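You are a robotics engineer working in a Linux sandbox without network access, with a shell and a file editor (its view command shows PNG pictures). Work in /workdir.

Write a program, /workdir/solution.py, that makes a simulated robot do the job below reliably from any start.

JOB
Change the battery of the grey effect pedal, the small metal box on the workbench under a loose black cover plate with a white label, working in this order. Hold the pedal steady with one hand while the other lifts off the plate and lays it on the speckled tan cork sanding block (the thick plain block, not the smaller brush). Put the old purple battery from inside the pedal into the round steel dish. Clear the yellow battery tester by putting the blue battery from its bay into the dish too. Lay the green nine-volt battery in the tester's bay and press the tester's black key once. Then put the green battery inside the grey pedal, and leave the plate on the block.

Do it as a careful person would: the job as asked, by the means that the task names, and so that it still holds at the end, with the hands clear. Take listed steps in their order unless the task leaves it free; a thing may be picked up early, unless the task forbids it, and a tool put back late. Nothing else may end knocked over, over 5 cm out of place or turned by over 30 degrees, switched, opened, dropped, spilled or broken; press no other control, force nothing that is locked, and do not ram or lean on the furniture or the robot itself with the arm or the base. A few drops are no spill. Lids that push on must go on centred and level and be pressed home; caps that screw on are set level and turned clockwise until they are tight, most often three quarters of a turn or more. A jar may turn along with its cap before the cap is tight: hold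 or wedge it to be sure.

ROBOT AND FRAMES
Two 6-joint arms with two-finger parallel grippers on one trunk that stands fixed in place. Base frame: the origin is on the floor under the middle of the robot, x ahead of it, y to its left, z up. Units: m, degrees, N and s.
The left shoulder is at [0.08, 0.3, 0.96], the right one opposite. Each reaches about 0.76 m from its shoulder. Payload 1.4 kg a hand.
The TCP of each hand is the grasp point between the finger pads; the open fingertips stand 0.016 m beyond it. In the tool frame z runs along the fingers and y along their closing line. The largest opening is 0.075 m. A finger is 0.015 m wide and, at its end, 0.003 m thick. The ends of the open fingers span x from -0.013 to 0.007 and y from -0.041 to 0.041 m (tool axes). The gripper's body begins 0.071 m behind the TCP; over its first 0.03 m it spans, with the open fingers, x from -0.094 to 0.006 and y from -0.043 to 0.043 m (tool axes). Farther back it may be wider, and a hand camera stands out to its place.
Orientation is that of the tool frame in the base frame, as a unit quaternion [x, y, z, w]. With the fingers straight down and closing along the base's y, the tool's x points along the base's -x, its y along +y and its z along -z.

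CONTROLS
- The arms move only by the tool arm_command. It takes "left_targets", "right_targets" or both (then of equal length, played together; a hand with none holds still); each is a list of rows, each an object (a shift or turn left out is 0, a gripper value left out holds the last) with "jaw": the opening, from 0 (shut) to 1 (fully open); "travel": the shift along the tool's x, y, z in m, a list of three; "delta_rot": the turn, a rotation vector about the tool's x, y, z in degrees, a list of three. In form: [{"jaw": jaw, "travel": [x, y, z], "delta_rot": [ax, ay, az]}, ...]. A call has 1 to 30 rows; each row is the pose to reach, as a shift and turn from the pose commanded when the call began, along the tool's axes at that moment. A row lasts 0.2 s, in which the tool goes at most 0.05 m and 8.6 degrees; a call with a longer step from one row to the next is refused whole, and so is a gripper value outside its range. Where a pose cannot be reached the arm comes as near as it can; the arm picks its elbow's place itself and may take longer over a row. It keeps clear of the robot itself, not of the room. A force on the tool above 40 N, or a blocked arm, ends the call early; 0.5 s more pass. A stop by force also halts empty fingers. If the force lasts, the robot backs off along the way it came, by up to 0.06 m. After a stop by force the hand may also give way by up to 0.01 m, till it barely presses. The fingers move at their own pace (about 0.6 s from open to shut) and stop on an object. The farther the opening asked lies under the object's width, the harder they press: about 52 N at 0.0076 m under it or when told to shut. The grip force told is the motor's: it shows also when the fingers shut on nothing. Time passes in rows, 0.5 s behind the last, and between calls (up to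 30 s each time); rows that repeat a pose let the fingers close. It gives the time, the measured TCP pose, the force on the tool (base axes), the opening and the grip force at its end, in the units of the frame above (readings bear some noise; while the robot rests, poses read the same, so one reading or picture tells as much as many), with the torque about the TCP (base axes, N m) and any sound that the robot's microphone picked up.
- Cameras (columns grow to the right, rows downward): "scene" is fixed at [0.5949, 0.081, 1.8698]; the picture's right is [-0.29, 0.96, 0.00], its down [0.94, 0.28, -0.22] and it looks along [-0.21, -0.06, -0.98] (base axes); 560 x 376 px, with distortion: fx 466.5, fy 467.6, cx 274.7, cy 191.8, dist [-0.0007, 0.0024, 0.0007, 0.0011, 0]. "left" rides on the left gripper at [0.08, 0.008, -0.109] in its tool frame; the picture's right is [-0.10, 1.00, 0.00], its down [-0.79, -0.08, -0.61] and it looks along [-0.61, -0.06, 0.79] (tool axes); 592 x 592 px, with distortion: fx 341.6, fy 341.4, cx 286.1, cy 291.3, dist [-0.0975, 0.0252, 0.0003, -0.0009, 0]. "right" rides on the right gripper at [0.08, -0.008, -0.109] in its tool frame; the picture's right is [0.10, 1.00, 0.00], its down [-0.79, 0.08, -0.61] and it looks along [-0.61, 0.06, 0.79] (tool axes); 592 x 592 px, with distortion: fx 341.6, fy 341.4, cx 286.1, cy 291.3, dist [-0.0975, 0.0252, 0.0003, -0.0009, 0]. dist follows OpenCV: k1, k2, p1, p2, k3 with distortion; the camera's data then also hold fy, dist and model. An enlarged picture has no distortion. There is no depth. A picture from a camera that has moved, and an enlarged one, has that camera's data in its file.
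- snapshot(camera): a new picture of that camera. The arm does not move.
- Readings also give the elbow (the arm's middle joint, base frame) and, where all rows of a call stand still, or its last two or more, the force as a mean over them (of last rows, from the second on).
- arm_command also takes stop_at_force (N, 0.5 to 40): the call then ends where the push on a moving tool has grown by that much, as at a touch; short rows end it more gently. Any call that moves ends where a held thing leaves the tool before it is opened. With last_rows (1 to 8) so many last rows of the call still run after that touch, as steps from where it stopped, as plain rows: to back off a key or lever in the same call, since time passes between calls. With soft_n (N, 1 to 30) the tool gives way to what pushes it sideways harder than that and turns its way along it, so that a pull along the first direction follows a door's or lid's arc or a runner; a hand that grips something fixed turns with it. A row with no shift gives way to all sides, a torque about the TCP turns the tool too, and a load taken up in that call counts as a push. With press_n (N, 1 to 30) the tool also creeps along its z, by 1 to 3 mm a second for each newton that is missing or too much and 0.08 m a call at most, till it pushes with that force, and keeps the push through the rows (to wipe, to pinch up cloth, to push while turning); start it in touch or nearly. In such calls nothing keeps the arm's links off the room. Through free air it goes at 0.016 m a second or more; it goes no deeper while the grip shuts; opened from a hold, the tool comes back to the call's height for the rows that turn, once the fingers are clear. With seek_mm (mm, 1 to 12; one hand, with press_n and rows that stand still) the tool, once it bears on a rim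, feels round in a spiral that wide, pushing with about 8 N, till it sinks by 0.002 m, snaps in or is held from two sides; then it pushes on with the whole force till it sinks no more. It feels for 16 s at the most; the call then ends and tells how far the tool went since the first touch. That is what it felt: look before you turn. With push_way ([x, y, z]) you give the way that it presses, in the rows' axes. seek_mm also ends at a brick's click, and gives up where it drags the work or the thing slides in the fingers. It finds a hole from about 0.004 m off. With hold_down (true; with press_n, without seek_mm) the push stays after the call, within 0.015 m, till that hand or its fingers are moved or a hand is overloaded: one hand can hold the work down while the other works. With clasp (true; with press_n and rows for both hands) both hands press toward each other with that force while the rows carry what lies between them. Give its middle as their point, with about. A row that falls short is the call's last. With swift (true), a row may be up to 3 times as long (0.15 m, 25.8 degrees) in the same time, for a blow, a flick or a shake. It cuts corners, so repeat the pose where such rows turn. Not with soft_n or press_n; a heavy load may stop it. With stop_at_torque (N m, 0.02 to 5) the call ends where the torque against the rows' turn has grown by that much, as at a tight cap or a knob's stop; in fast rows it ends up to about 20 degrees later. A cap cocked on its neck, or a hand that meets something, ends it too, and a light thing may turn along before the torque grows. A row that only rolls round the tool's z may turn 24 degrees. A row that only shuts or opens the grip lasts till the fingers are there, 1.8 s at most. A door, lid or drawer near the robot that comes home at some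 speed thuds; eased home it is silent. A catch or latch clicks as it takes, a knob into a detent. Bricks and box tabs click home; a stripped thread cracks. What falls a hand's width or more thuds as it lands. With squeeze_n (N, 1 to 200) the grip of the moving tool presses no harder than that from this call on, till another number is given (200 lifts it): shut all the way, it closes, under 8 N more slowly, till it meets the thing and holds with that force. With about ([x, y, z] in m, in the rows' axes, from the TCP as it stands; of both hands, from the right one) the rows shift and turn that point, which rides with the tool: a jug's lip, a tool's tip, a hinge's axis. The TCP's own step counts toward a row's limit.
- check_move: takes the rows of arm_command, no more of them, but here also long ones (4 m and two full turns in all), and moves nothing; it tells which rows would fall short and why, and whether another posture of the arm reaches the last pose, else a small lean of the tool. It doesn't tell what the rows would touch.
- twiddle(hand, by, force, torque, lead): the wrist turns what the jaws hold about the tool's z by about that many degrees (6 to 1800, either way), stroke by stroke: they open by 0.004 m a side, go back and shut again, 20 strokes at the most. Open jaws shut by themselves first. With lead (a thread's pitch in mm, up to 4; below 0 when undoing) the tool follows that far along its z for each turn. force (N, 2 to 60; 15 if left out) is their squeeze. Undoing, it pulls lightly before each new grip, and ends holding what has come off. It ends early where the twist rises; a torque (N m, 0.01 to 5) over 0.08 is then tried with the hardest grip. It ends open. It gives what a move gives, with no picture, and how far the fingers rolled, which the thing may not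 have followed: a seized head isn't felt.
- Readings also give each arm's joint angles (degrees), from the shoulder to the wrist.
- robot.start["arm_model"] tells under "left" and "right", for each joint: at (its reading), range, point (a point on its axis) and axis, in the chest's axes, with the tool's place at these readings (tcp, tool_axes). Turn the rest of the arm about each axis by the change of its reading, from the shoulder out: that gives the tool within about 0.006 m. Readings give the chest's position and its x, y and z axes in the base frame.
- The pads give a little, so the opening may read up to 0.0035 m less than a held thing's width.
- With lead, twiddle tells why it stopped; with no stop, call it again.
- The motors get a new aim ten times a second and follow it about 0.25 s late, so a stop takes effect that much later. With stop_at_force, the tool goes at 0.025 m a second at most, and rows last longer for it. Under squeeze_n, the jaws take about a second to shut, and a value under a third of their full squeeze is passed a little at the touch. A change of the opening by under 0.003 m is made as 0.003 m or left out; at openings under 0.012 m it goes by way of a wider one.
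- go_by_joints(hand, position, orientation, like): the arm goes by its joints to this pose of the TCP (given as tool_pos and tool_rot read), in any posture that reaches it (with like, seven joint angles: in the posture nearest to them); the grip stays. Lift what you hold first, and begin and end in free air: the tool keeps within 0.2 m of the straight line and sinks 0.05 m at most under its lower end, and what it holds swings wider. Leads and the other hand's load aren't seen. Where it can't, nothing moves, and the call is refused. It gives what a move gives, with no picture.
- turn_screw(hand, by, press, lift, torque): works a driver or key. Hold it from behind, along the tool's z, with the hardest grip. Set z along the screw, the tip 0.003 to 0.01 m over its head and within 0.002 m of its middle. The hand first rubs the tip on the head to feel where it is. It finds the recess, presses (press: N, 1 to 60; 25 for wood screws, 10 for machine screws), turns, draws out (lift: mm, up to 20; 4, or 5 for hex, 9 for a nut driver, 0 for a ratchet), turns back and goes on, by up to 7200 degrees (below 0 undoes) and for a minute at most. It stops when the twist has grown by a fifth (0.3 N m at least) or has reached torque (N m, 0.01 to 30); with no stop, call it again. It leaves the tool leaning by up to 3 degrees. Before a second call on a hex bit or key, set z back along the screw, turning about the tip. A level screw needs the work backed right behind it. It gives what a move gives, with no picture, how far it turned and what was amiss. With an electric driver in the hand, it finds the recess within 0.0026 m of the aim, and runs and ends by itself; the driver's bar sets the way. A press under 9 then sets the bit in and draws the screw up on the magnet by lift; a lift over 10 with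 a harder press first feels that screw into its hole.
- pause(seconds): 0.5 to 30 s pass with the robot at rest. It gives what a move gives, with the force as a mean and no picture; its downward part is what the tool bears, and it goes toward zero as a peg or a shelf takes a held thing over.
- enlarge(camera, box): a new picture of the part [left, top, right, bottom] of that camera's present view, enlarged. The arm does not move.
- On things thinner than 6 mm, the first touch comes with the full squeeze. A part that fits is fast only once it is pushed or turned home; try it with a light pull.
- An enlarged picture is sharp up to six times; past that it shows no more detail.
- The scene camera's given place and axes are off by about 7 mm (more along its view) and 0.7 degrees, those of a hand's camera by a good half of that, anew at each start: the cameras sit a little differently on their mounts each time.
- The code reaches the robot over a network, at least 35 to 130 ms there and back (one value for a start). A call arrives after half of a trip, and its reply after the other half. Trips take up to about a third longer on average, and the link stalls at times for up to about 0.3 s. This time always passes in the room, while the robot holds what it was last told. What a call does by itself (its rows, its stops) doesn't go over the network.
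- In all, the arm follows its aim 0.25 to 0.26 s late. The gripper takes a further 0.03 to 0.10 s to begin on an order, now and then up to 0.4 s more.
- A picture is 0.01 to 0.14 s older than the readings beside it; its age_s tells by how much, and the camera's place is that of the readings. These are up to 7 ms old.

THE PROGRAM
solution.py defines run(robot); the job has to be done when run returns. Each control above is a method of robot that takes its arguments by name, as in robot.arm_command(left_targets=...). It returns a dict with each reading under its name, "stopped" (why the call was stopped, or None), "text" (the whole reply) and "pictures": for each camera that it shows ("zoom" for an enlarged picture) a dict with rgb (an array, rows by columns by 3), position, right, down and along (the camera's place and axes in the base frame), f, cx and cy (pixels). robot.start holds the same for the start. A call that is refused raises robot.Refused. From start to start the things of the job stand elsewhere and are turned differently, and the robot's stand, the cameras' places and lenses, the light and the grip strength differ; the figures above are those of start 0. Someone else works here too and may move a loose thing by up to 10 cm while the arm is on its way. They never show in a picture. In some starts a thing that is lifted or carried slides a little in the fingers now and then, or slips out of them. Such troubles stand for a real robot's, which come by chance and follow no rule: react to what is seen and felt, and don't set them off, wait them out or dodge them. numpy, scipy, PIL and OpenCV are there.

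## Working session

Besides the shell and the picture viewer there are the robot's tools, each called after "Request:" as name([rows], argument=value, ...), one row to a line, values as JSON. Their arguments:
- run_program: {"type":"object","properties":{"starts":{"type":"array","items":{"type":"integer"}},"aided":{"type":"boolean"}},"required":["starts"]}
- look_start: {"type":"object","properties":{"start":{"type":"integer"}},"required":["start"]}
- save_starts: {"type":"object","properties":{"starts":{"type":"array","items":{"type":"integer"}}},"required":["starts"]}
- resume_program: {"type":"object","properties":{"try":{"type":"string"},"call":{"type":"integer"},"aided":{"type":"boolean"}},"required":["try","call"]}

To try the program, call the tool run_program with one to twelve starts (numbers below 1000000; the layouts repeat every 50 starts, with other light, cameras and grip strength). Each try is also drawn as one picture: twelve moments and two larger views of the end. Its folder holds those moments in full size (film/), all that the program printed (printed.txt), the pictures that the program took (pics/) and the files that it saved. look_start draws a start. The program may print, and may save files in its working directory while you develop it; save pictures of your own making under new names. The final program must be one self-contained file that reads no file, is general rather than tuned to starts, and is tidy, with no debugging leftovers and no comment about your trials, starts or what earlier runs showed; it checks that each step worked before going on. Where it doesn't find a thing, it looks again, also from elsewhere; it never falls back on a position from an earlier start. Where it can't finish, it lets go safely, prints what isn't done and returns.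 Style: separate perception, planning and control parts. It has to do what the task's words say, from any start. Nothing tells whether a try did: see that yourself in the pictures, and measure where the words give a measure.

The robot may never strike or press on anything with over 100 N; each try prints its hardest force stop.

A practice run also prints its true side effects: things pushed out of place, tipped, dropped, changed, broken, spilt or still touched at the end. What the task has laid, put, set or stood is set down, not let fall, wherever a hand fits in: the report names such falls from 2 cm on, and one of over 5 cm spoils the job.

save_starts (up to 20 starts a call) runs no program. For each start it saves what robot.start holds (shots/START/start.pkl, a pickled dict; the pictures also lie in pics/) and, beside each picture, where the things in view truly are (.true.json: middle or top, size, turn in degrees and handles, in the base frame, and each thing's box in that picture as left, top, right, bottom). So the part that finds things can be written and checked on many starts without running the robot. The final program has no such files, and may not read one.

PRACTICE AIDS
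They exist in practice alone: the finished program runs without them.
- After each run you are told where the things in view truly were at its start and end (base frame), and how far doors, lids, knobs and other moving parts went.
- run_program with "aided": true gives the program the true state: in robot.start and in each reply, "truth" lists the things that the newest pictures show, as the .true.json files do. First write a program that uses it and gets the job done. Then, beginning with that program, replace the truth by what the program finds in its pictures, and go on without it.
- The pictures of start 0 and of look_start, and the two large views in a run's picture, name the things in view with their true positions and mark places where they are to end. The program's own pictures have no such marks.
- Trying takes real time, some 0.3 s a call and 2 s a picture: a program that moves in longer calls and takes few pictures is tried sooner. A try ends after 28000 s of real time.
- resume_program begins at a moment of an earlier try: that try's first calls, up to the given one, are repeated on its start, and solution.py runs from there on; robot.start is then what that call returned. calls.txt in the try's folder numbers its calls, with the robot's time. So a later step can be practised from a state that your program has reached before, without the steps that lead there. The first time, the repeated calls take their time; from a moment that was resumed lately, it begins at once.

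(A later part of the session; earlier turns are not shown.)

Request:
run_program(starts=[219,220,221,222,223,224,225,226,227,228,229,230], aided=true)

```text
start 219: the program ran to its end; ended at 552 s after 306 calls; force stops 0; side effects: none; picture: runs/044_start219/film.png
truly, at the start (base frame, m): grey effect pedal middle [0.42, -0.02, 0.904], turned 0.0 degrees; pedal base plate middle [0.395, -0.014, 0.929], turned 0.0 degrees; sanding block middle [0.391, 0.091, 0.895], turned -44.0 degrees; old nine-volt battery middle [0.448, -0.021, 0.904], turned -90.0 degrees; steel parts dish middle [0.489, 0.268, 0.901], turned -85.0 degrees; blue nine-volt battery middle [0.452, -0.175, 0.902], turned -90.0 degrees; green nine-volt battery middle [0.385, -0.114, 0.888], turned 148.0 degrees; tester bay top [0.452, -0.173, 0.894], turned -90.0 degrees; battery test key middle [0.452, -0.235, 0.909], slid to -0.0 (shut 0.0, open 0.002); volume pot middle [0.625, 0.32, 0.903], turned -90.0 degrees; red hookup wire middle [0.625, 0.288, 0.908], turned -90.0 degrees; pot holding block middle [0.625, 0.305, 0.895], turned -90.0 degrees; desoldering wick middle [0.641, 0.164, 0.884], turned -20.0 degrees; battery tester middle [0.47, -0.2, 0.893], turned -90.0 degrees; scorched soldering board middle [0.665, 0.315, 0.883], turned -90.0 degrees; red plectrum middle [0.614, 0.095, 0.881], turned -60.0 degrees
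truly, at the end (base frame, m): grey effect pedal middle [0.422, -0.02, 0.904], turned 0.0 degrees; pedal base plate middle [0.391, 0.09, 0.911], turned -45.0 degrees; sanding block middle [0.391, 0.091, 0.895], turned -44.0 degrees; old nine-volt battery middle [0.478, 0.286, 0.902], turned 29.0 degrees; steel parts dish middle [0.489, 0.268, 0.901], turned -85.0 degrees; blue nine-volt battery middle [0.51, 0.249, 0.902], turned 29.0 degrees; green nine-volt battery middle [0.452, -0.02, 0.904], turned -89.0 degrees; tester bay top [0.451, -0.175, 0.894], turned -89.0 degrees; battery test key middle [0.451, -0.237, 0.909], slid to -0.0 (shut 0.0, open 0.002); battery tester middle [0.469, -0.201, 0.893], turned -89.0 degrees; grey pedal jack middle [0.398, -0.059, 0.902], turned to -0.0 degrees (shut 0.0, open 8.0); volume pot middle [0.625, 0.32, 0.903], turned -90.0 degrees; pot holding block middle [0.625, 0.305, 0.895], turned -90.0 degrees; red hookup wire middle [0.625, 0.288, 0.908], turned -90.0 degrees; spare guitar neck middle [0.628, -0.459, 0.89], turned -90.0 degrees; desoldering wick middle [0.641, 0.164, 0.884], turned -20.0 degrees
truly, parts that move: battery test key slides from 0 (shut) to 2 (open) mm: -0 at the start, -0 to 2 on the way, -0 at the end; top bench drawer slides from 0 (shut) to 360 (open) mm: 0 at the start, 0 to 0 on the way, 0 at the end; grey pedal jack turns from 0 (shut) to 8 (open) degrees: 0 at the start, 0 to 0 on the way, -0 at the end
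Trying again: the purple battery slipped out of the left hand.
Trying again: no hand can take the purple battery where it lies.
DRAGGED purple battery from [464. -27. 904.] wanted [-40.   0.   0.] {'pur': (array([-29.,   2.,   0.]), 0)}
Trying again: the blue battery is not where it was.
Trying again: the blue battery slipped out of the left hand.
Trying again: the green battery slipped out of the right hand.
Trying again: the green battery slipped out of the right hand.
The battery is changed.
real time 673

start 220: the program ran to its end; ended at 319 s after 172 calls; force stops 0; side effects: none; picture: runs/044_start220/film.png
truly, at the start (base frame, m): grey effect pedal middle [0.42, -0.02, 0.904], turned 0.0 degrees; pedal base plate middle [0.395, -0.014, 0.929], turned 0.0 degrees; sanding block middle [0.342, 0.228, 0.895], turned 37.0 degrees; old nine-volt battery middle [0.448, -0.021, 0.904], turned -90.0 degrees; steel parts dish middle [0.5, 0.15, 0.901], turned -90.0 degrees; blue nine-volt battery middle [0.452, -0.175, 0.902], turned -90.0 degrees; green nine-volt battery middle [0.314, -0.131, 0.888], turned 164.0 degrees; tester bay top [0.452, -0.173, 0.894], turned -90.0 degrees; battery test key middle [0.452, -0.235, 0.909], slid to -0.0 (shut 0.0, open 0.002); volume pot middle [0.625, 0.32, 0.903], turned -90.0 degrees; red hookup wire middle [0.625, 0.288, 0.908], turned -90.0 degrees; pot holding block middle [0.625, 0.305, 0.895], turned -90.0 degrees; battery tester middle [0.47, -0.2, 0.893], turned -90.0 degrees; desoldering wick middle [0.641, 0.164, 0.884], turned -20.0 degrees; scorched soldering board middle [0.665, 0.315, 0.883], turned -90.0 degrees; red plectrum middle [0.614, 0.095, 0.881], turned -60.0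 degrees
truly, at the end (base frame, m): grey effect pedal middle [0.42, -0.02, 0.904], turned 0.0 degrees; pedal base plate middle [0.346, 0.229, 0.911], turned 37.0 degrees; sanding block middle [0.342, 0.228, 0.895], turned 37.0 degrees; old nine-volt battery middle [0.404, 0.109, 0.902], turned -90.0 degrees; steel parts dish middle [0.426, 0.11, 0.901], turned -93.0 degrees; blue nine-volt battery middle [0.455, 0.114, 0.902], turned -120.0 degrees; green nine-volt battery middle [0.453, -0.018, 0.904], turned -89.0 degrees; tester bay top [0.453, -0.172, 0.894], turned -91.0 degrees; battery test key middle [0.452, -0.234, 0.909], slid to -0.0 (shut 0.0, open 0.002); battery tester middle [0.47, -0.199, 0.893], turned -91.0 degrees; grey pedal jack middle [0.396, -0.059, 0.902], turned to 0.0 degrees (shut 0.0, open 8.0); volume pot middle [0.625, 0.32, 0.903], turned -90.0 degrees; pot holding block middle [0.625, 0.305, 0.895], turned -90.0 degrees; red hookup wire middle [0.625, 0.288, 0.908], turned -90.0 degrees; spare guitar neck middle [0.628, -0.459, 0.89], turned -90.0 degrees; desoldering wick middle [0.641, 0.164, 0.884], turned -20.0 degrees
truly, parts that move: battery test key slides from 0 (shut) to 2 (open) mm: -0 at the start, -0 to 2 on the way, -0 at the end; top bench drawer slides from 0 (shut) to 360 (open) mm: 0 at the start, 0 to 0 on the way, 0 at the end; grey pedal jack turns from 0 (shut) to 8 (open) degrees: 0 at the start, 0 to 0 on the way, 0 at the end
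Trying again: the dish is not where it was.
The battery is changed.
real time 482

start 221: the program ran to its end; ended at 318 s after 159 calls; force stops 0; side effects: none; picture: runs/044_start221/film.png
truly, at the start (base frame, m): grey effect pedal middle [0.42, -0.02, 0.904], turned 0.0 degrees; pedal base plate middle [0.395, -0.014, 0.929], turned 0.0 degrees; sanding block middle [0.345, 0.19, 0.895], turned -64.0 degrees; old nine-volt battery middle [0.448, -0.021, 0.904], turned -90.0 degrees; steel parts dish middle [0.5, 0.15, 0.901], turned -90.0 degrees; blue nine-volt battery middle [0.452, -0.175, 0.902], turned -90.0 degrees; green nine-volt battery middle [0.385, -0.168, 0.888], turned -52.0 degrees; tester bay top [0.452, -0.173, 0.894], turned -90.0 degrees; battery test key middle [0.452, -0.235, 0.909], slid to -0.0 (shut 0.0, open 0.002); volume pot middle [0.625, 0.32, 0.903], turned -90.0 degrees; red hookup wire middle [0.625, 0.288, 0.908], turned -90.0 degrees; pot holding block middle [0.625, 0.305, 0.895], turned -90.0 degrees; battery tester middle [0.47, -0.2, 0.893], turned -90.0 degrees; desoldering wick middle [0.641, 0.164, 0.884], turned -20.0 degrees; scorched soldering board middle [0.665, 0.315, 0.883], turned -90.0 degrees; grey pedal jack middle [0.396, -0.059, 0.902], turned to 0.0 degrees (shut 0.0, open 8.0)
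truly, at the end (base frame, m): grey effect pedal middle [0.421, -0.02, 0.904], turned -1.0 degrees; pedal base plate middle [0.35, 0.19, 0.911], turned -64.0 degrees; sanding block middle [0.345, 0.189, 0.895], turned -64.0 degrees; old nine-volt battery middle [0.523, 0.167, 0.902], turned -30.0 degrees; steel parts dish middle [0.5, 0.15, 0.901], turned -90.0 degrees; blue nine-volt battery middle [0.483, 0.134, 0.902], turned -30.0 degrees; green nine-volt battery middle [0.451, -0.018, 0.904], turned -90.0 degrees; tester bay top [0.454, -0.173, 0.894], turned -90.0 degrees; battery test key middle [0.453, -0.235, 0.909], slid to -0.0 (shut 0.0, open 0.002); battery tester middle [0.471, -0.2, 0.893], turned -90.0 degrees; grey pedal jack middle [0.396, -0.058, 0.902], turned to 0.0 degrees (shut 0.0, open 8.0); volume pot middle [0.625, 0.32, 0.903], turned -90.0 degrees; pot holding block middle [0.625, 0.305, 0.895], turned -90.0 degrees; red hookup wire middle [0.625, 0.288, 0.908], turned -90.0 degrees; spare guitar neck middle [0.628, -0.459, 0.89], turned -90.0 degrees; scorched soldering board middle [0.665, 0.315, 0.883], turned -90.0 degrees
truly, parts that move: battery test key slides from 0 (shut) to 2 (open) mm: -0 at the start, -0 to 2 on the way, -0 at the end; grey pedal jack turns from 0 (shut) to 8 (open) degrees: 0 at the start, 0 to 0 on the way, 0 at the end; top bench drawer slides from 0 (shut) to 360 (open) mm: 0 at the start, 0 to 0 on the way, 0 at the end
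The battery is changed.
real time 475

start 222: the program ran to its end; ended at 326 s after 185 calls; force stops 0; side effects: none; picture: runs/044_start222/film.png
truly, at the start (base frame, m): grey effect pedal middle [0.47, -0.07, 0.904], turned 0.0 degrees; pedal base plate middle [0.445, -0.064, 0.929], turned 0.0 degrees; sanding block middle [0.41, 0.17, 0.895], turned -61.0 degrees; old nine-volt battery middle [0.498, -0.071, 0.904], turned -90.0 degrees; steel parts dish middle [0.55, 0.1, 0.901], turned -90.0 degrees; blue nine-volt battery middle [0.502, -0.225, 0.902], turned -90.0 degrees; green nine-volt battery middle [0.384, -0.19, 0.888], turned 116.0 degrees; tester bay top [0.502, -0.223, 0.894], turned -90.0 degrees; battery test key middle [0.502, -0.285, 0.909], slid to -0.0 (shut 0.0, open 0.002); battery tester middle [0.52, -0.25, 0.893], turned -90.0 degrees; grey pedal jack middle [0.446, -0.109, 0.902], turned to 0.0 degrees (shut 0.0, open 8.0); volume pot middle [0.675, 0.27, 0.903], turned -90.0 degrees; pot holding block middle [0.675, 0.255, 0.895], turned -90.0 degrees; scorched soldering board middle [0.715, 0.265, 0.883], turned -90.0 degrees; desoldering wick middle [0.691, 0.114, 0.884], turned -20.0 degrees; red plectrum middle [0.664, 0.045, 0.881], turned -60.0 degrees
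truly, at the end (base frame, m): grey effect pedal middle [0.47, -0.072, 0.904], turned -2.0 degrees; pedal base plate middle [0.416, 0.171, 0.911], turned -61.0 degrees; sanding block middle [0.41, 0.17, 0.895], turned -61.0 degrees; old nine-volt battery middle [0.536, 0.085, 0.902], turned -149.0 degrees; steel parts dish middle [0.55, 0.1, 0.901], turned -90.0 degrees; blue nine-volt battery middle [0.571, 0.121, 0.902], turned -60.0 degrees; green nine-volt battery middle [0.496, -0.073, 0.904], turned -92.0 degrees; tester bay top [0.505, -0.223, 0.894], turned -90.0 degrees; battery test key middle [0.505, -0.285, 0.909], slid to -0.0 (shut 0.0, open 0.002); battery tester middle [0.522, -0.249, 0.893], turned -90.0 degrees; grey pedal jack middle [0.445, -0.109, 0.902], turned to 0.0 degrees (shut 0.0, open 8.0)
truly, parts that move: battery test key slides from 0 (shut) to 2 (open) mm: -0 at the start, -0 to 2 on the way, -0 at the end; grey pedal jack turns from 0 (shut) to 8 (open) degrees: 0 at the start, 0 to 0 on the way, 0 at the end
The battery is changed.
real time 479

start 223: the program ran to its end; ended at 367 s after 200 calls; force stops 0; side effects: none; picture: runs/044_start223/film.png
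truly, at the start (base frame, m): grey effect pedal middle [0.42, 0.03, 0.904], turned 0.0 degrees; pedal base plate middle [0.395, 0.036, 0.929], turned 0.0 degrees; sanding block middle [0.364, 0.282, 0.895], turned -86.0 degrees; old nine-volt battery middle [0.448, 0.029, 0.904], turned -90.0 degrees; steel parts dish middle [0.5, 0.2, 0.901], turned -90.0 degrees; blue nine-volt battery middle [0.452, -0.125, 0.902], turned -90.0 degrees; green nine-volt battery middle [0.347, -0.075, 0.888], turned 47.0 degrees; tester bay top [0.452, -0.123, 0.894], turned -90.0 degrees; battery test key middle [0.452, -0.185, 0.909], slid to -0.0 (shut 0.0, open 0.002); red hookup wire middle [0.625, 0.338, 0.908], turned -90.0 degrees; volume pot middle [0.625, 0.37, 0.903], turned -90.0 degrees; pot holding block middle [0.625, 0.355, 0.895], turned -90.0 degrees; desoldering wick middle [0.641, 0.214, 0.884], turned -20.0 degrees; red plectrum middle [0.614, 0.145, 0.881], turned -60.0 degrees; top bench drawer middle [0.485, -0.57, 0.76], slid to 0.0 (shut 0.0, open 0.36); blue plectrum middle [0.61, 0.109, 0.881], turned 10.0 degrees
truly, at the end (base frame, m): grey effect pedal middle [0.42, 0.029, 0.904], turned 0.0 degrees; pedal base plate middle [0.365, 0.283, 0.911], turned -85.0 degrees; sanding block middle [0.364, 0.282, 0.895], turned -86.0 degrees; old nine-volt battery middle [0.484, 0.219, 0.902], turned 30.0 degrees; steel parts dish middle [0.5, 0.2, 0.901], turned -90.0 degrees; blue nine-volt battery middle [0.523, 0.181, 0.902], turned 29.0 degrees; green nine-volt battery middle [0.451, 0.029, 0.904], turned 91.0 degrees; tester bay top [0.452, -0.124, 0.894], turned -90.0 degrees; battery test key middle [0.451, -0.185, 0.909], slid to -0.0 (shut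 0.0, open 0.002); battery tester middle [0.469, -0.15, 0.893], turned -90.0 degrees; grey pedal jack middle [0.397, -0.009, 0.902], turned to 0.0 degrees (shut 0.0, open 8.0); volume pot middle [0.625, 0.37, 0.903], turned -90.0 degrees; red hookup wire middle [0.625, 0.338, 0.908], turned -90.0 degrees; pot holding block middle [0.625, 0.355, 0.895], turned -90.0 degrees; spare guitar neck middle [0.628, -0.409, 0.89], turned -90.0 degrees; desoldering wick middle [0.641, 0.214, 0.884], turned -20.0 degrees
truly, parts that move: battery test key slides from 0 (shut) to 2 (open) mm: -0 at the start, -0 to 2 on the way, -0 at the end; top bench drawer slides from 0 (shut) to 360 (open) mm: 0 at the start, 0 to 0 on the way, 0 at the end; grey pedal jack turns from 0 (shut) to 8 (open) degrees: 0 at the start, 0 to 0 on the way, 0 at the end
Trying again: the green battery slipped out of the right hand.
The battery is changed.
real time 528

start 224: the program ran to its end; ended at 197 s after 100 calls; force stops 0; side effects: none; picture: runs/044_start224/film.png
truly, at the start (base frame, m): grey effect pedal middle [0.47, -0.02, 0.904], turned 0.0 degrees; pedal base plate middle [0.445, -0.014, 0.929], turned 0.0 degrees; sanding block middle [0.391, 0.204, 0.895], turned 82.0 degrees; old nine-volt battery middle [0.498, -0.021, 0.904], turned -90.0 degrees; steel parts dish middle [0.537, 0.145, 0.901], turned -93.0 degrees; blue nine-volt battery middle [0.502, -0.175, 0.902], turned -90.0 degrees; green nine-volt battery middle [0.368, -0.099, 0.888], turned -58.0 degrees; tester bay top [0.502, -0.173, 0.894], turned -90.0 degrees; battery test key middle [0.502, -0.235, 0.909], slid to -0.0 (shut 0.0, open 0.002); battery tester middle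 [0.52, -0.2, 0.893], turned -90.0 degrees; scorched soldering board middle [0.715, 0.315, 0.883], turned -90.0 degrees; top bench drawer middle [0.535, -0.62, 0.76], slid to 0.0 (shut 0.0, open 0.36); red plectrum middle [0.664, 0.095, 0.881], turned -60.0 degrees; spare guitar neck middle [0.678, -0.459, 0.89], turned -90.0 degrees; blue plectrum middle [0.66, 0.059, 0.881], turned 10.0 degrees
truly, at the end (base frame, m): grey effect pedal middle [0.469, -0.019, 0.904], turned -2.0 degrees; pedal base plate middle [0.392, 0.207, 0.911], turned -98.0 degrees; sanding block middle [0.391, 0.204, 0.895], turned 82.0 degrees; old nine-volt battery middle [0.534, 0.142, 0.902], turned -118.0 degrees; steel parts dish middle [0.537, 0.145, 0.901], turned -93.0 degrees; blue nine-volt battery middle [0.502, -0.175, 0.902], turned -90.0 degrees; green nine-volt battery middle [0.368, -0.099, 0.888], turned -58.0 degrees; tester bay top [0.502, -0.173, 0.894], turned -90.0 degrees; battery test key middle [0.502, -0.235, 0.909], slid to -0.0 (shut 0.0, open 0.002); battery tester middle [0.52, -0.2, 0.893], turned -90.0 degrees; grey pedal jack middle [0.444, -0.057, 0.902], turned to 0.0 degrees (shut 0.0, open 8.0)
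truly, parts that move: battery test key slides from 0 (shut) to 2 (open) mm: -0 at the start, -0 to -0 on the way, -0 at the end; top bench drawer slides from 0 (shut) to 360 (open) mm: 0 at the start, 0 to 0 on the way, 0 at the end; grey pedal jack turns from 0 (shut) to 8 (open) degrees: 0 at the start, 0 to 0 on the way, 0 at the end
Trying again: the purple battery meets something on its way down.
Stopping: there is no place for the purple battery.
Not done: put the purple battery into the dish; put the blue battery into the dish; test the green battery; put the green battery into the pedal; check the result.
real time 331

start 225: the program ran to its end; ended at 368 s after 203 calls; force stops 0; side effects: none; picture: runs/044_start225/film.png
truly, at the start (base frame, m): grey effect pedal middle [0.52, 0.03, 0.904], turned 0.0 degrees; pedal base plate middle [0.495, 0.036, 0.929], turned 0.0 degrees; sanding block middle [0.433, 0.219, 0.895], turned 8.0 degrees; old nine-volt battery middle [0.548, 0.029, 0.904], turned -90.0 degrees; steel parts dish middle [0.6, 0.2, 0.901], turned -90.0 degrees; blue nine-volt battery middle [0.552, -0.125, 0.902], turned -90.0 degrees; green nine-volt battery middle [0.489, -0.121, 0.888], turned -85.0 degrees; tester bay top [0.552, -0.123, 0.894], turned -90.0 degrees; battery test key middle [0.552, -0.185, 0.909], slid to -0.0 (shut 0.0, open 0.002); battery tester middle [0.57, -0.15, 0.893], turned -90.0 degrees; top bench drawer middle [0.585, -0.57, 0.76], slid to 0.0 (shut 0.0, open 0.36); pot holding block middle [0.725, 0.355, 0.895], turned -90.0 degrees; volume pot middle [0.725, 0.37, 0.903], turned -90.0 degrees; desoldering wick middle [0.741, 0.214, 0.884], turned -20.0 degrees; red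 plectrum middle [0.714, 0.145, 0.881], turned -60.0 degrees; spare guitar neck middle [0.728, -0.409, 0.89], turned -90.0 degrees
truly, at the end (base frame, m): grey effect pedal middle [0.521, 0.033, 0.904], turned 1.0 degrees; pedal base plate middle [0.437, 0.22, 0.911], turned 8.0 degrees; sanding block middle [0.433, 0.219, 0.895], turned 8.0 degrees; old nine-volt battery middle [0.605, 0.174, 0.902], turned 1.0 degrees; steel parts dish middle [0.6, 0.2, 0.901], turned -90.0 degrees; blue nine-volt battery middle [0.584, 0.218, 0.902], turned 1.0 degrees; green nine-volt battery middle [0.553, 0.034, 0.904], turned -91.0 degrees; tester bay top [0.554, -0.125, 0.894], turned -88.0 degrees; battery test key middle [0.556, -0.187, 0.909], slid to -0.0 (shut 0.0, open 0.002); battery tester middle [0.572, -0.151, 0.893], turned -88.0 degrees; grey pedal jack middle [0.497, -0.006, 0.902], turned to 0.0 degrees (shut 0.0, open 8.0)
truly, parts that move: battery test key slides from 0 (shut) to 2 (open) mm: -0 at the start, -0 to 2 on the way, -0 at the end; top bench drawer slides from 0 (shut) to 360 (open) mm: 0 at the start, 0 to 0 on the way, 0 at the end; grey pedal jack turns from 0 (shut) to 8 (open) degrees: 0 at the start, 0 to 0 on the way, 0 at the end
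The battery is changed.
real time 526

start 226: the program ran to its end; ended at 386 s after 225 calls; force stops 0; side effects: none; picture: runs/044_start226/film.png
truly, at the start (base frame, m): grey effect pedal middle [0.47, -0.02, 0.904], turned 0.0 degrees; pedal base plate middle [0.445, -0.014, 0.929], turned 0.0 degrees; sanding block middle [0.38, 0.13, 0.895], turned 72.0 degrees; old nine-volt battery middle [0.498, -0.021, 0.904], turned -90.0 degrees; steel parts dish middle [0.537, 0.13, 0.901], turned 159.0 degrees; blue nine-volt battery middle [0.502, -0.175, 0.902], turned -90.0 degrees; green nine-volt battery middle [0.399, -0.087, 0.888], turned 9.0 degrees; tester bay top [0.502, -0.173, 0.894], turned -90.0 degrees; battery test key middle [0.502, -0.235, 0.909], slid to -0.0 (shut 0.0, open 0.002); battery tester middle [0.52, -0.2, 0.893], turned -90.0 degrees; grey pedal jack middle [0.446, -0.059, 0.902], turned to 0.0 degrees (shut 0.0, open 8.0); pot holding block middle [0.675, 0.305, 0.895], turned -90.0 degrees; volume pot middle [0.675, 0.32, 0.903], turned -90.0 degrees; red hookup wire middle [0.675, 0.288, 0.908], turned -90.0 degrees; desoldering wick middle [0.691, 0.164, 0.884], turned -20.0 degrees; top bench drawer middle [0.535, -0.62, 0.76], slid to 0.0 (shut 0.0, open 0.36)
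truly, at the end (base frame, m): grey effect pedal middle [0.471, -0.02, 0.904], turned 0.0 degrees; pedal base plate middle [0.383, 0.13, 0.911], turned -109.0 degrees; sanding block middle [0.379, 0.13, 0.895], turned 73.0 degrees; old nine-volt battery middle [0.523, 0.116, 0.902], turned -150.0 degrees; steel parts dish middle [0.537, 0.13, 0.901], turned 159.0 degrees; blue nine-volt battery middle [0.567, 0.136, 0.902], turned -60.0 degrees; green nine-volt battery middle [0.505, -0.019, 0.904], turned -89.0 degrees; tester bay top [0.502, -0.173, 0.894], turned -90.0 degrees; battery test key middle [0.502, -0.235, 0.909], slid to -0.0 (shut 0.0, open 0.002); battery tester middle [0.52, -0.2, 0.893], turned -90.0 degrees; grey pedal jack middle [0.447, -0.059, 0.902], turned to 0.0 degrees (shut 0.0, open 8.0); volume pot middle [0.675, 0.32, 0.903], turned -90.0 degrees; pot holding block middle [0.675, 0.305, 0.895], turned -90.0 degrees; red hookup wire middle [0.675, 0.288, 0.908], turned -90.0 degrees
truly, parts that move: battery test key slides from 0 (shut) to 2 (open) mm: -0 at the start, -0 to 2 on the way, -0 at the end; grey pedal jack turns from 0 (shut) to 8 (open) degrees: 0 at the start, 0 to 0 on the way, 0 at the end; top bench drawer slides from 0 (shut) to 360 (open) mm: 0 at the start, 0 to 0 on the way, 0 at the end
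Trying again: the blue battery slipped out of the right hand.
The battery is changed.
real time 528

start 227: the program ran to its end; ended at 348 s after 186 calls; force stops 0; side effects: none; picture: runs/044_start227/film.png
truly, at the start (base frame, m): grey effect pedal middle [0.47, -0.02, 0.904], turned 0.0 degrees; pedal base plate middle [0.445, -0.014, 0.929], turned 0.0 degrees; sanding block middle [0.399, 0.159, 0.895], turned -40.0 degrees; old nine-volt battery middle [0.498, -0.021, 0.904], turned -90.0 degrees; steel parts dish middle [0.55, 0.15, 0.901], turned -90.0 degrees; blue nine-volt battery middle [0.502, -0.175, 0.902], turned -90.0 degrees; green nine-volt battery middle [0.383, -0.111, 0.888], turned 154.0 degrees; tester bay top [0.502, -0.173, 0.894], turned -90.0 degrees; battery test key middle [0.502, -0.235, 0.909], slid to -0.0 (shut 0.0, open 0.002); battery tester middle [0.52, -0.2, 0.893], turned -90.0 degrees; pot holding block middle [0.675, 0.305, 0.895], turned -90.0 degrees; desoldering wick middle [0.691, 0.164, 0.884], turned -20.0 degrees; scorched soldering board middle [0.715, 0.315, 0.883], turned -90.0 degrees; top bench drawer middle [0.535, -0.62, 0.76], slid to 0.0 (shut 0.0, open 0.36); red plectrum middle [0.664, 0.095, 0.881], turned -60.0 degrees; spare guitar neck middle [0.678, -0.459, 0.89], turned -90.0 degrees
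truly, at the end (base frame, m): grey effect pedal middle [0.47, -0.02, 0.904], turned 0.0 degrees; pedal base plate middle [0.404, 0.157, 0.911], turned -39.0 degrees; old nine-volt battery middle [0.554, 0.177, 0.902], turned 0.0 degrees; steel parts dish middle [0.55, 0.15, 0.901], turned -90.0 degrees; blue nine-volt battery middle [0.554, 0.127, 0.902], turned -29.0 degrees; green nine-volt battery middle [0.503, -0.019, 0.904], turned -90.0 degrees; tester bay top [0.503, -0.174, 0.894], turned -89.0 degrees; battery test key middle [0.503, -0.236, 0.909], slid to -0.0 (shut 0.0, open 0.002); battery tester middle [0.52, -0.201, 0.893], turned -89.0 degrees; grey pedal jack middle [0.446, -0.058, 0.902], turned to 0.0 degrees (shut 0.0, open 8.0); volume pot middle [0.675, 0.32, 0.903], turned -90.0 degrees; pot holding block middle [0.675, 0.305, 0.895], turned -90.0 degrees; red hookup wire middle [0.675, 0.288, 0.908], turned -90.0 degrees
truly, parts that move: battery test key slides from 0 (shut) to 2 (open) mm: -0 at the start, -0 to 2 on the way, -0 at the end; top bench drawer slides from 0 (shut) to 360 (open) mm: 0 at the start, 0 to 0 on the way, 0 at the end; grey pedal jack turns from 0 (shut) to 8 (open) degrees: 0 at the start, 0 to 0 on the way, 0 at the end
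Trying again: the green battery slipped out of the right hand.
The battery is changed.
real time 508

start 228: the program ran to its end; ended at 349 s after 213 calls; force stops 0; side effects: none; picture: runs/044_start228/film.png
truly, at the start (base frame, m): grey effect pedal middle [0.47, -0.02, 0.904], turned 0.0 degrees; pedal base plate middle [0.445, -0.014, 0.929], turned 0.0 degrees; sanding block middle [0.366, 0.211, 0.895], turned 96.0 degrees; old nine-volt battery middle [0.498, -0.021, 0.904], turned -90.0 degrees; steel parts dish middle [0.523, 0.142, 0.901], turned -23.0 degrees; blue nine-volt battery middle [0.502, -0.175, 0.902], turned -90.0 degrees; green nine-volt battery middle [0.386, -0.188, 0.888], turned -89.0 degrees; tester bay top [0.502, -0.173, 0.894], turned -90.0 degrees; battery test key middle [0.502, -0.235, 0.909], slid to -0.0 (shut 0.0, open 0.002); battery tester middle [0.52, -0.2, 0.893], turned -90.0 degrees; top bench drawer middle [0.535, -0.62, 0.76], slid to 0.0 (shut 0.0, open 0.36); spare guitar neck middle [0.678, -0.459, 0.89], turned -90.0 degrees; case latch wing middle [0.605, 0.656, 0.912], turned to 0.0 degrees (shut 0.0, open 180.0); scorched soldering board middle [0.715, 0.315, 0.883], turned -90.0 degrees; desoldering wick middle [0.691, 0.164, 0.884], turned -20.0 degrees
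truly, at the end (base frame, m): grey effect pedal middle [0.47, -0.021, 0.904], turned 0.0 degrees; pedal base plate middle [0.367, 0.212, 0.911], turned -84.0 degrees; sanding block middle [0.366, 0.211, 0.895], turned 96.0 degrees; old nine-volt battery middle [0.51, 0.13, 0.902], turned -149.0 degrees; steel parts dish middle [0.523, 0.142, 0.901], turned -23.0 degrees; blue nine-volt battery middle [0.543, 0.16, 0.902], turned -60.0 degrees; green nine-volt battery middle [0.502, -0.021, 0.904], turned -90.0 degrees; tester bay top [0.502, -0.175, 0.894], turned -89.0 degrees; battery test key middle [0.502, -0.236, 0.909], slid to -0.0 (shut 0.0, open 0.002); battery tester middle [0.519, -0.201, 0.893], turned -89.0 degrees; grey pedal jack middle [0.446, -0.059, 0.902], turned to 0.0 degrees (shut 0.0, open 8.0); volume pot middle [0.675, 0.32, 0.903], turned -90.0 degrees; pot holding block middle [0.675, 0.305, 0.895], turned -90.0 degrees; red hookup wire middle [0.675, 0.288, 0.908], turned -90.0 degrees
truly, parts that move: battery test key slides from 0 (shut) to 2 (open) mm: -0 at the start, -0 to 2 on the way, -0 at the end; top bench drawer slides from 0 (shut) to 360 (open) mm: 0 at the start, 0 to 0 on the way, 0 at the end; case latch wing turns from 0 (shut) to 180 (open) degrees: 0 at the start, 0 to 0 on the way, 0 at the end; grey pedal jack turns from 0 (shut) to 8 (open) degrees: 0 at the start, 0 to 0 on the way, 0 at the end
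The battery is changed.
real time 489

start 229: the program ran to its end; ended at 398 s after 254 calls; force stops 0; side effects: none; picture: runs/044_start229/film.png
truly, at the start (base frame, m): grey effect pedal middle [0.47, -0.02, 0.904], turned 0.0 degrees; pedal base plate middle [0.445, -0.014, 0.929], turned 0.0 degrees; sanding block middle [0.381, 0.257, 0.895], turned -57.0 degrees; old nine-volt battery middle [0.498, -0.021, 0.904], turned -90.0 degrees; steel parts dish middle [0.55, 0.15, 0.901], turned -90.0 degrees; blue nine-volt battery middle [0.502, -0.175, 0.902], turned -90.0 degrees; green nine-volt battery middle [0.381, -0.139, 0.888], turned 50.0 degrees; tester bay top [0.502, -0.173, 0.894], turned -90.0 degrees; battery test key middle [0.502, -0.235, 0.909], slid to -0.0 (shut 0.0, open 0.002); battery tester middle [0.52, -0.2, 0.893], turned -90.0 degrees; grey pedal jack middle [0.446, -0.059, 0.902], turned to 0.0 degrees (shut 0.0, open 8.0); top bench drawer middle [0.535, -0.62, 0.76], slid to 0.0 (shut 0.0, open 0.36); spare guitar neck middle [0.678, -0.459, 0.89], turned -90.0 degrees; case latch wing middle [0.605, 0.656, 0.912], turned to 0.0 degrees (shut 0.0, open 180.0); scorched soldering board middle [0.715, 0.315, 0.883], turned -90.0 degrees; desoldering wick middle [0.691, 0.164, 0.884], turned -20.0 degrees
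truly, at the end (base frame, m): grey effect pedal middle [0.47, -0.018, 0.904], turned 1.0 degrees; pedal base plate middle [0.376, 0.275, 0.911], turned -58.0 degrees; sanding block middle [0.381, 0.257, 0.895], turned -57.0 degrees; old nine-volt battery middle [0.574, 0.129, 0.902], turned 29.0 degrees; steel parts dish middle [0.55, 0.15, 0.901], turned -90.0 degrees; blue nine-volt battery middle [0.529, 0.155, 0.902], turned -57.0 degrees; green nine-volt battery middle [0.499, -0.017, 0.904], turned -90.0 degrees; tester bay top [0.506, -0.171, 0.894], turned -90.0 degrees; battery test key middle [0.505, -0.232, 0.909], slid to -0.0 (shut 0.0, open 0.002); battery tester middle [0.523, -0.197, 0.893], turned -90.0 degrees; grey pedal jack middle [0.447, -0.057, 0.902], turned to 0.0 degrees (shut 0.0, open 8.0); volume pot middle [0.675, 0.32, 0.903], turned -90.0 degrees; pot holding block middle [0.675, 0.305, 0.895], turned -90.0 degrees; red hookup wire middle [0.675, 0.288, 0.908], turned -90.0 degrees
truly, parts that move: battery test key slides from 0 (shut) to 2 (open) mm: -0 at the start, -0 to 2 on the way, -0 at the end; grey pedal jack turns from 0 (shut) to 8 (open) degrees: 0 at the start, 0 to 0 on the way, 0 at the end; top bench drawer slides from 0 (shut) to 360 (open) mm: 0 at the start, 0 to 0 on the way, 0 at the end; case latch wing turns from 0 (shut) to 180 (open) degrees: 0 at the start, 0 to 0 on the way, 0 at the end
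Trying again: the block is not where it was.
Trying again: the blue battery slipped out of the right hand.
The battery is changed.
real time 542

start 230: the program ran to its end; ended at 366 s after 211 calls; force stops 1, the hardest at 40 N; side effects: none; picture: runs/044_start230/film.png
truly, at the start (base frame, m): grey effect pedal middle [0.52, 0.03, 0.904], turned 0.0 degrees; pedal base plate middle [0.495, 0.036, 0.929], turned 0.0 degrees; sanding block middle [0.444, 0.219, 0.895], turned -169.0 degrees; old nine-volt battery middle [0.548, 0.029, 0.904], turned -90.0 degrees; steel parts dish middle [0.6, 0.2, 0.901], turned -90.0 degrees; blue nine-volt battery middle [0.552, -0.125, 0.902], turned -90.0 degrees; green nine-volt battery middle [0.49, -0.13, 0.888], turned 142.0 degrees; tester bay top [0.552, -0.123, 0.894], turned -90.0 degrees; battery test key middle [0.552, -0.185, 0.909], slid to -0.0 (shut 0.0, open 0.002); battery tester middle [0.57, -0.15, 0.893], turned -90.0 degrees; top bench drawer middle [0.585, -0.57, 0.76], slid to 0.0 (shut 0.0, open 0.36); pot holding block middle [0.725, 0.355, 0.895], turned -90.0 degrees; red hookup wire middle [0.725, 0.338, 0.908], turned -90.0 degrees; volume pot middle [0.725, 0.37, 0.903], turned -90.0 degrees; desoldering wick middle [0.741, 0.214, 0.884], turned -20.0 degrees; red plectrum middle [0.714, 0.145, 0.881], turned -60.0 degrees
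truly, at the end (base frame, m): grey effect pedal middle [0.52, 0.03, 0.904], turned 1.0 degrees; pedal base plate middle [0.447, 0.219, 0.911], turned 11.0 degrees; sanding block middle [0.444, 0.219, 0.895], turned -169.0 degrees; old nine-volt battery middle [0.606, 0.172, 0.902], turned 0.0 degrees; steel parts dish middle [0.6, 0.2, 0.901], turned -90.0 degrees; blue nine-volt battery middle [0.603, 0.227, 0.902], turned 0.0 degrees; green nine-volt battery middle [0.551, 0.034, 0.904], turned -79.0 degrees; tester bay top [0.555, -0.124, 0.894], turned -91.0 degrees; battery test key middle [0.553, -0.186, 0.909], slid to -0.0 (shut 0.0, open 0.002); battery tester middle [0.572, -0.151, 0.893], turned -91.0 degrees; grey pedal jack middle [0.497, -0.009, 0.902], turned to 0.0 degrees (shut 0.0, open 8.0)
truly, parts that move: battery test key slides from 0 (shut) to 2 (open) mm: -0 at the start, -0 to 1.5 on the way, -0 at the end; top bench drawer slides from 0 (shut) to 360 (open) mm: 0 at the start, 0 to 0 on the way, 0 at the end; grey pedal jack turns from 0 (shut) to 8 (open) degrees: 0 at the start, 0 to 0 on the way, 0 at the end
Trying again: the right arm stopped (stopped in row 4 (right hand): the force on the tool passed its limit at 40 N (the readings are from after the stop); the commanded pose is now the measured one).
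The battery is changed.
real time 496
```

```bash
cd /workdir && grep -n "MOVE purple" runs/044_start224/trace.txt; n=$(grep -n "MOVE purple" runs/044_start224/trace.txt | head -1 | cut -d: -f1); tail -n +$n runs/044_start224/trace.txt | cut -c1-260 | head -90
```

```text
83:MOVE purple battery
134:MOVE purple battery
MOVE purple battery
INSPECT purple battery
   #62 t=118 left rows=14  [ 260.7  336.9 1059.6] w=75.0 g=0 F= [ 2.3 -0.3  2. ]
  survey #63 3.0s pla 0.71/206 e[9.  0.2 0.5]-1 | ped 0.94/240 e[ 8.5 -0.2 -0. ]-1 | tes 0.87/198 e[5.7 1.  0. ]0 | dis 0.99/180 e[ 8.4 -1.1  0. ] | pur 0.92/50 e[6.8 0.4 0.5]-1 | blu 0.94/50 e[ 6.8 -0.3  0.5]-0 | gre 0.38/50 e[5.5 3.4 3.7]-180
   #64 t=126 right rows=22  [ 476.8  -28.1 1017.5] w=17.9 g=0 F= [1.2 0.6 1.4]
  look #65 right 0.9s/m21 corr [ 0.5 -2.1  1.9 -0.4 -0.3 -0.1] ped 0.92/208 e[ 7.7  0.3 -0. ]-1 | tes 0.89/103 e[6.  0.7 0. ]-1 | dis 0.77/180 e[ 8.4 -1.2  0. ] | pur 0.99/39 e[ 8.1 -0.3  0.5]-1 | blu 0.99/18 e[ 7.1 -0.1  0.5]-0
 plan 0.7s ('right purple battery cost 2.54 at [504.9 -28.6 918.4] yaw 89 pitch 40 roll 0 open 35', '->', 'dish', '')
   #66 t=129 right rows=1 jaw=35.0 [ 477.   -28.4 1017.4] w=35.0 g=0 F= [-2.4 -1.3 -1. ]
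 approach right purple battery cost 2.54 at [504.9 -28.6 918.4] yaw 89 pitch 40 roll 0 open 35
   #67 t=133 right rows=15  [500.5 -28.3 965.2] w=35.0 g=0 F= [-6.9 -1.7 -1.6]
  look #68 right 1.0s/m25 corr [-0.1  0.9 -0.4  0.   0.   0.2] pla 0.85/111 e[ 9.  -0.3  0.3]-1 | ped 0.82/265 e[ 8.   0.6 -0. ]-1 | blo 0.85/29 e[ 9.5  2.9 -0. ]-1 | dis 0.73/155 e[ 8.6 -2.2 -0. ] | pur 0.97/25 e[7.6 0.4 0.5]-1
   #69 t=135 right rows=3  [498.9 -28.2 955. ] w=35.0 g=0 F= [-1.  -0.2  0.7]
  look #70 right 0.6s/m25 corr [ 0.6 -0.1 -0.2 -0.  -0.1 -0. ] pla 0.89/91 e[ 8.8 -0.6  0.3]-1 | ped 0.81/251 e[ 7.9  0.9 -0. ]-1 | dis 0.67/149 e[ 8.4 -2.8 -0. ] | pur 0.97/21 e[7.3 0.9 0.5]-1
  steer miss [ 0.5  0.4 -1.9  0.2] angle 0.3
   #71 t=138 right rows=5  [499.1 -26.9 940.2] w=35.0 g=0 F= [4.3 0.6 1. ]
  lowered; off by [0.6 0.8 2.1] () {'slack': inf}
  look #72 right 3.4s/m29 corr [ 0.9 -0.3 -0.2 -0.1  0.1 -0.2] pla 0.85/73 e[ 8.6 -0.8  0.3]-1 | ped 0.80/240 e[ 8.1  1.5 -0. ]-1 | dis 0.61/131 e[ 7.4 -2.9 -0. ] | pur? 0.13/9 e[7.3 0.9 0.5]-1
  steer miss [ 1.4 -0.6 -1.9  0.2] angle 0.3
   #73 t=142 right rows=2  [494.8 -28.9 934.6] w=35.0 g=0 F= [3.5 0.4 0.4]
   #74 t=143 right rows=2  [494.8 -28.9 934.9] w=35.0 g=0 F= [-1.3  0.1 -0.8]
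   #75 t=144 right rows=2  [494.7 -28.7 935.1] w=35.0 g=0 F= [ 0.8  0.4 -0.8]
   #76 t=145 right rows=2  [494.7 -28.7 935.1] w=35.0 g=0 F= [ 0.7 -0.7 -1. ]
  look #77 right 2.9s/m28 corr [ 0.   0.3 -0.1 -0.  -0.   0. ] pla 0.80/55 e[ 8.4 -0.9  0.3]-1 | ped 0.78/231 e[ 8.1  1.8 -0. ]-1 | dis 0.62/114 e[ 7.8 -3.3 -0. ] | pur? 0.10/8 e[7.3 0.9 0.5]-1
  steer miss [-3.   1.   3.3  0. ] angle 1.0
   #78 t=149 right rows=2  [496.7 -27.7 935.8] w=35.0 g=0 F= [1.8 1.3 0.5]
   #79 t=150 right rows=2  [497.  -27.7 935.9] w=35.0 g=0 F= [8.1 2.9 1. ]
  look #80 right 3.4s/m29 corr [-0.2  0.1 -0.3  0.   0.1 -0. ] pla 0.82/61 e[ 8.4 -1.1  0.3]-1 | ped 0.79/232 e[ 8.3  1.9 -0. ]-1 | dis 0.62/114 e[ 7.7 -3.4 -0. ] | pur? 0.11/8 e[7.3 0.9 0.5]-1
  steer miss [-0.8 -0.1  2.9  0.2] angle 0.4
   #81 t=155 right rows=4  [498.3 -28.6 921.4] w=35.0 g=0 F= [3.6 1.4 1.3]
  lowered; off by [ 0.4 -0.8 -0.4] (0.0, np.float64(0.0036666666666678913)) {}
   #82 t=156 right rows=1 jaw=0.0 [498.1 -28.9 921.3] w=24.9 g=55 F= [-1.3 -0.1  0.2]
   #83 t=158 right rows=6  [496.4 -29.4 960.4] w=24.9 g=55 F= [-5.7 -2.1 -2.2]
  look #84 right 1.2s/m23 corr [-0.5  0.9  0.4 -0.   0.   0.2] pla 0.82/129 e[ 9.3 -1.4  0.2]-1 | ped 0.84/236 e[ 8.1  1.3 -0. ]-1 | blo 0.88/18 e[9.2 3.3 0. ]-1 | dis 0.67/108 e[ 7.6 -3.4 -0. ] | pur* 0.84/12 e[ 7.5  2.  -0.5]0
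     grip [ 3.6 -0.1 15.3]  yaw 89 pitch 40 roll 0 load tilt [ 0.5 -0.2]
 approach right dish cost 0.69 at [521.9 115.2 918.1] yaw 60 pitch 48 roll 0 open 30
   #85 t=163 right rows=15  [512.8 113.3 986.7] w=24.9 g=55 F= [-11.4  -8.8  -4.5]
  look #86 right 0.8s/m30 corr [-1.  -4.8  0.5 -0.2  0.2 -0.6] pla 0.86/124 e[ 9.1 -1.1  0.2]-1 | blo 0.64/36 e[8.7 2.7 0. ]-0 | dis 0.83/180 e[ 8.5 -2.1 -0. ] | pur* 0.91/11 e[ 7.1 -3.9  3.6]-1
     grip [ 2.3 -0.1 11.5] SLID yaw 60 pitch 51 roll -1 load tilt [-16.    0.9]
   #87 t=166 right rows=4  [517.  120.7 956.3] w=24.9 g=56 F= [-6.5 -5.1 -2.8]
  look #88 right 1.2s/m26 corr [ 0.3 -0.5 -0.4 -0.1 -0.1 -0. ] pla 0.84/120 e[ 9.4 -1.1  0.2]-1 | ped? 0.58/10 e[ 8.1  1.3 -0. ]-1 | blo 0.64/39 e[8.1 2.8 0. ]-0 | dis 0.78/156 e[ 8.5 -1.9 -0. ] | pur* 0.71/9 e[ 5.8 -6.8 11.6]-0
     grip [-1.9 -0.2  4.1] SLID yaw 60 pitch 49 roll -0 load tilt [-26.4   0. ]
  steer miss [ 1.2  3.2 -5.4 -0. ] angle 0.3
   #89 t=168 right rows=2  [517.7 123.9 951.4] w=24.9 g=56 F= [-7.7 -5.1 -2.4]
  look #90 right 0.7s/m24 corr [-0.4  0.2  0.1 -0.   0.   0. ] pla 0.83/119 e[ 9.7 -1.1  0.3]-2 | blo? 0.49/39 e[8.1 2.8 0. ]-0 | dis 0.77/155 e[ 8.7 -2.  -0. ] | pur* 0.58/7 e[ 5.8 -7.2 13.4]-1
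     grip [-2.5 -0.2  2.4]  yaw 60 pitch 48 roll 0 load tilt [-26.9  -0.2]
  steer miss [-0.3  0.9 -1.9  0. ] angle 0.1
   #91 t=172 right rows=12  [523.2 129.3 922. ] w=24.9 g=55 F= [1.  0.3 3.1]
   #92 t=173 right rows=5  [525.  130.3 922. ] w=24.9 g=55 F= [3.3 2.6 3.9]
  lowered; off by [6.7 5.9 6.8] (np.float64(0.004), 0.003) {}
PRINT Trying again: the purple battery meets something on its way down.
   #93 t=175 right rows=6  [524.4 128.7 946.1] w=24.9 g=55 F= [-4.  -3.2 -2. ]
MOVE purple battery
  look #94 right 0.7s/m25 corr [-0.5  0.4 -0.4 -0.1  0.1  0. ] pla 0.75/92 e[10.4 -1.2  0.3]-2 | blo 0.72/36 e[7.7 2.9 0. ]-0 | dis 0.74/155 e[ 8.8 -2.2 -0. ] | pur* 0.73/9 e[ 5.4 -7.4 11.8]-1
     grip [-1.5 -0.2  4. ]  yaw 60 pitch 50 roll -0 load tilt [-27.6   0.1]
PRINT Stopping: there is no place for the purple battery.
  look #95 right 0.6s/m25 corr [ 0.1  0.   0.2 -0.   0.   0.1] pla 0.75/91 e[10.4 -1.3  0.3]-2 | blo 0.75/35 e[7.7 2.9 0. ]-1 | dis 0.74/155 e[ 8.7 -2.2 -0. ] | pur* 0.74/9 e[ 5.5 -7.3 10.9]-1
     grip [-1.6 -0.3  4.2]  yaw 60 pitch 50 roll -0 load tilt [-27.5   0. ]
   #96 t=185 right rows=10  [529.6 133.3 922.6] w=24.9 g=55 F= [4.8 2.7 4.1]
   #97 t=187 right rows=5  [529.9 133.8 922.4] w=24.9 g=55 F= [-3.6 -2.4  1.8]
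  lowered; off by [5.6 5.2 4.9] () {'push': 0.006}
   #98 t=188 right rows=3 jaw=32.9 [530.1 133.7 923.4] w=32.8 g=0 F= [1.8 0.9 1.1]
   #99 t=190 right rows=6  [530.5 134.1 965.2] w=32.8 g=0 F= [-4.2 -4.  -2.2]
   #100 t=197 right rows=29  [ 270.7 -338.9 1062.1] w=32.8 g=0 F= [2.3 0.1 1.6]
PRINT Not done: put the purple battery into the dish; put the blue battery into the dish; test the green battery; put the green battery into the pedal; check the result.
TRUTH ped [469. -19. 904.] yaw -2.0 tilt 0; pla [392. 207. 911.] yaw -98.0 tilt 0; blo [391. 204. 895.] yaw 82.0 tilt 0; pur [534. 142. 902.] yaw -118.0 tilt 0; dis [537. 145. 901.] yaw -93.0 tilt 0; blu [ 502. -175.  902.] yaw -90.0 tilt 0; gre [368. -99. 888
```

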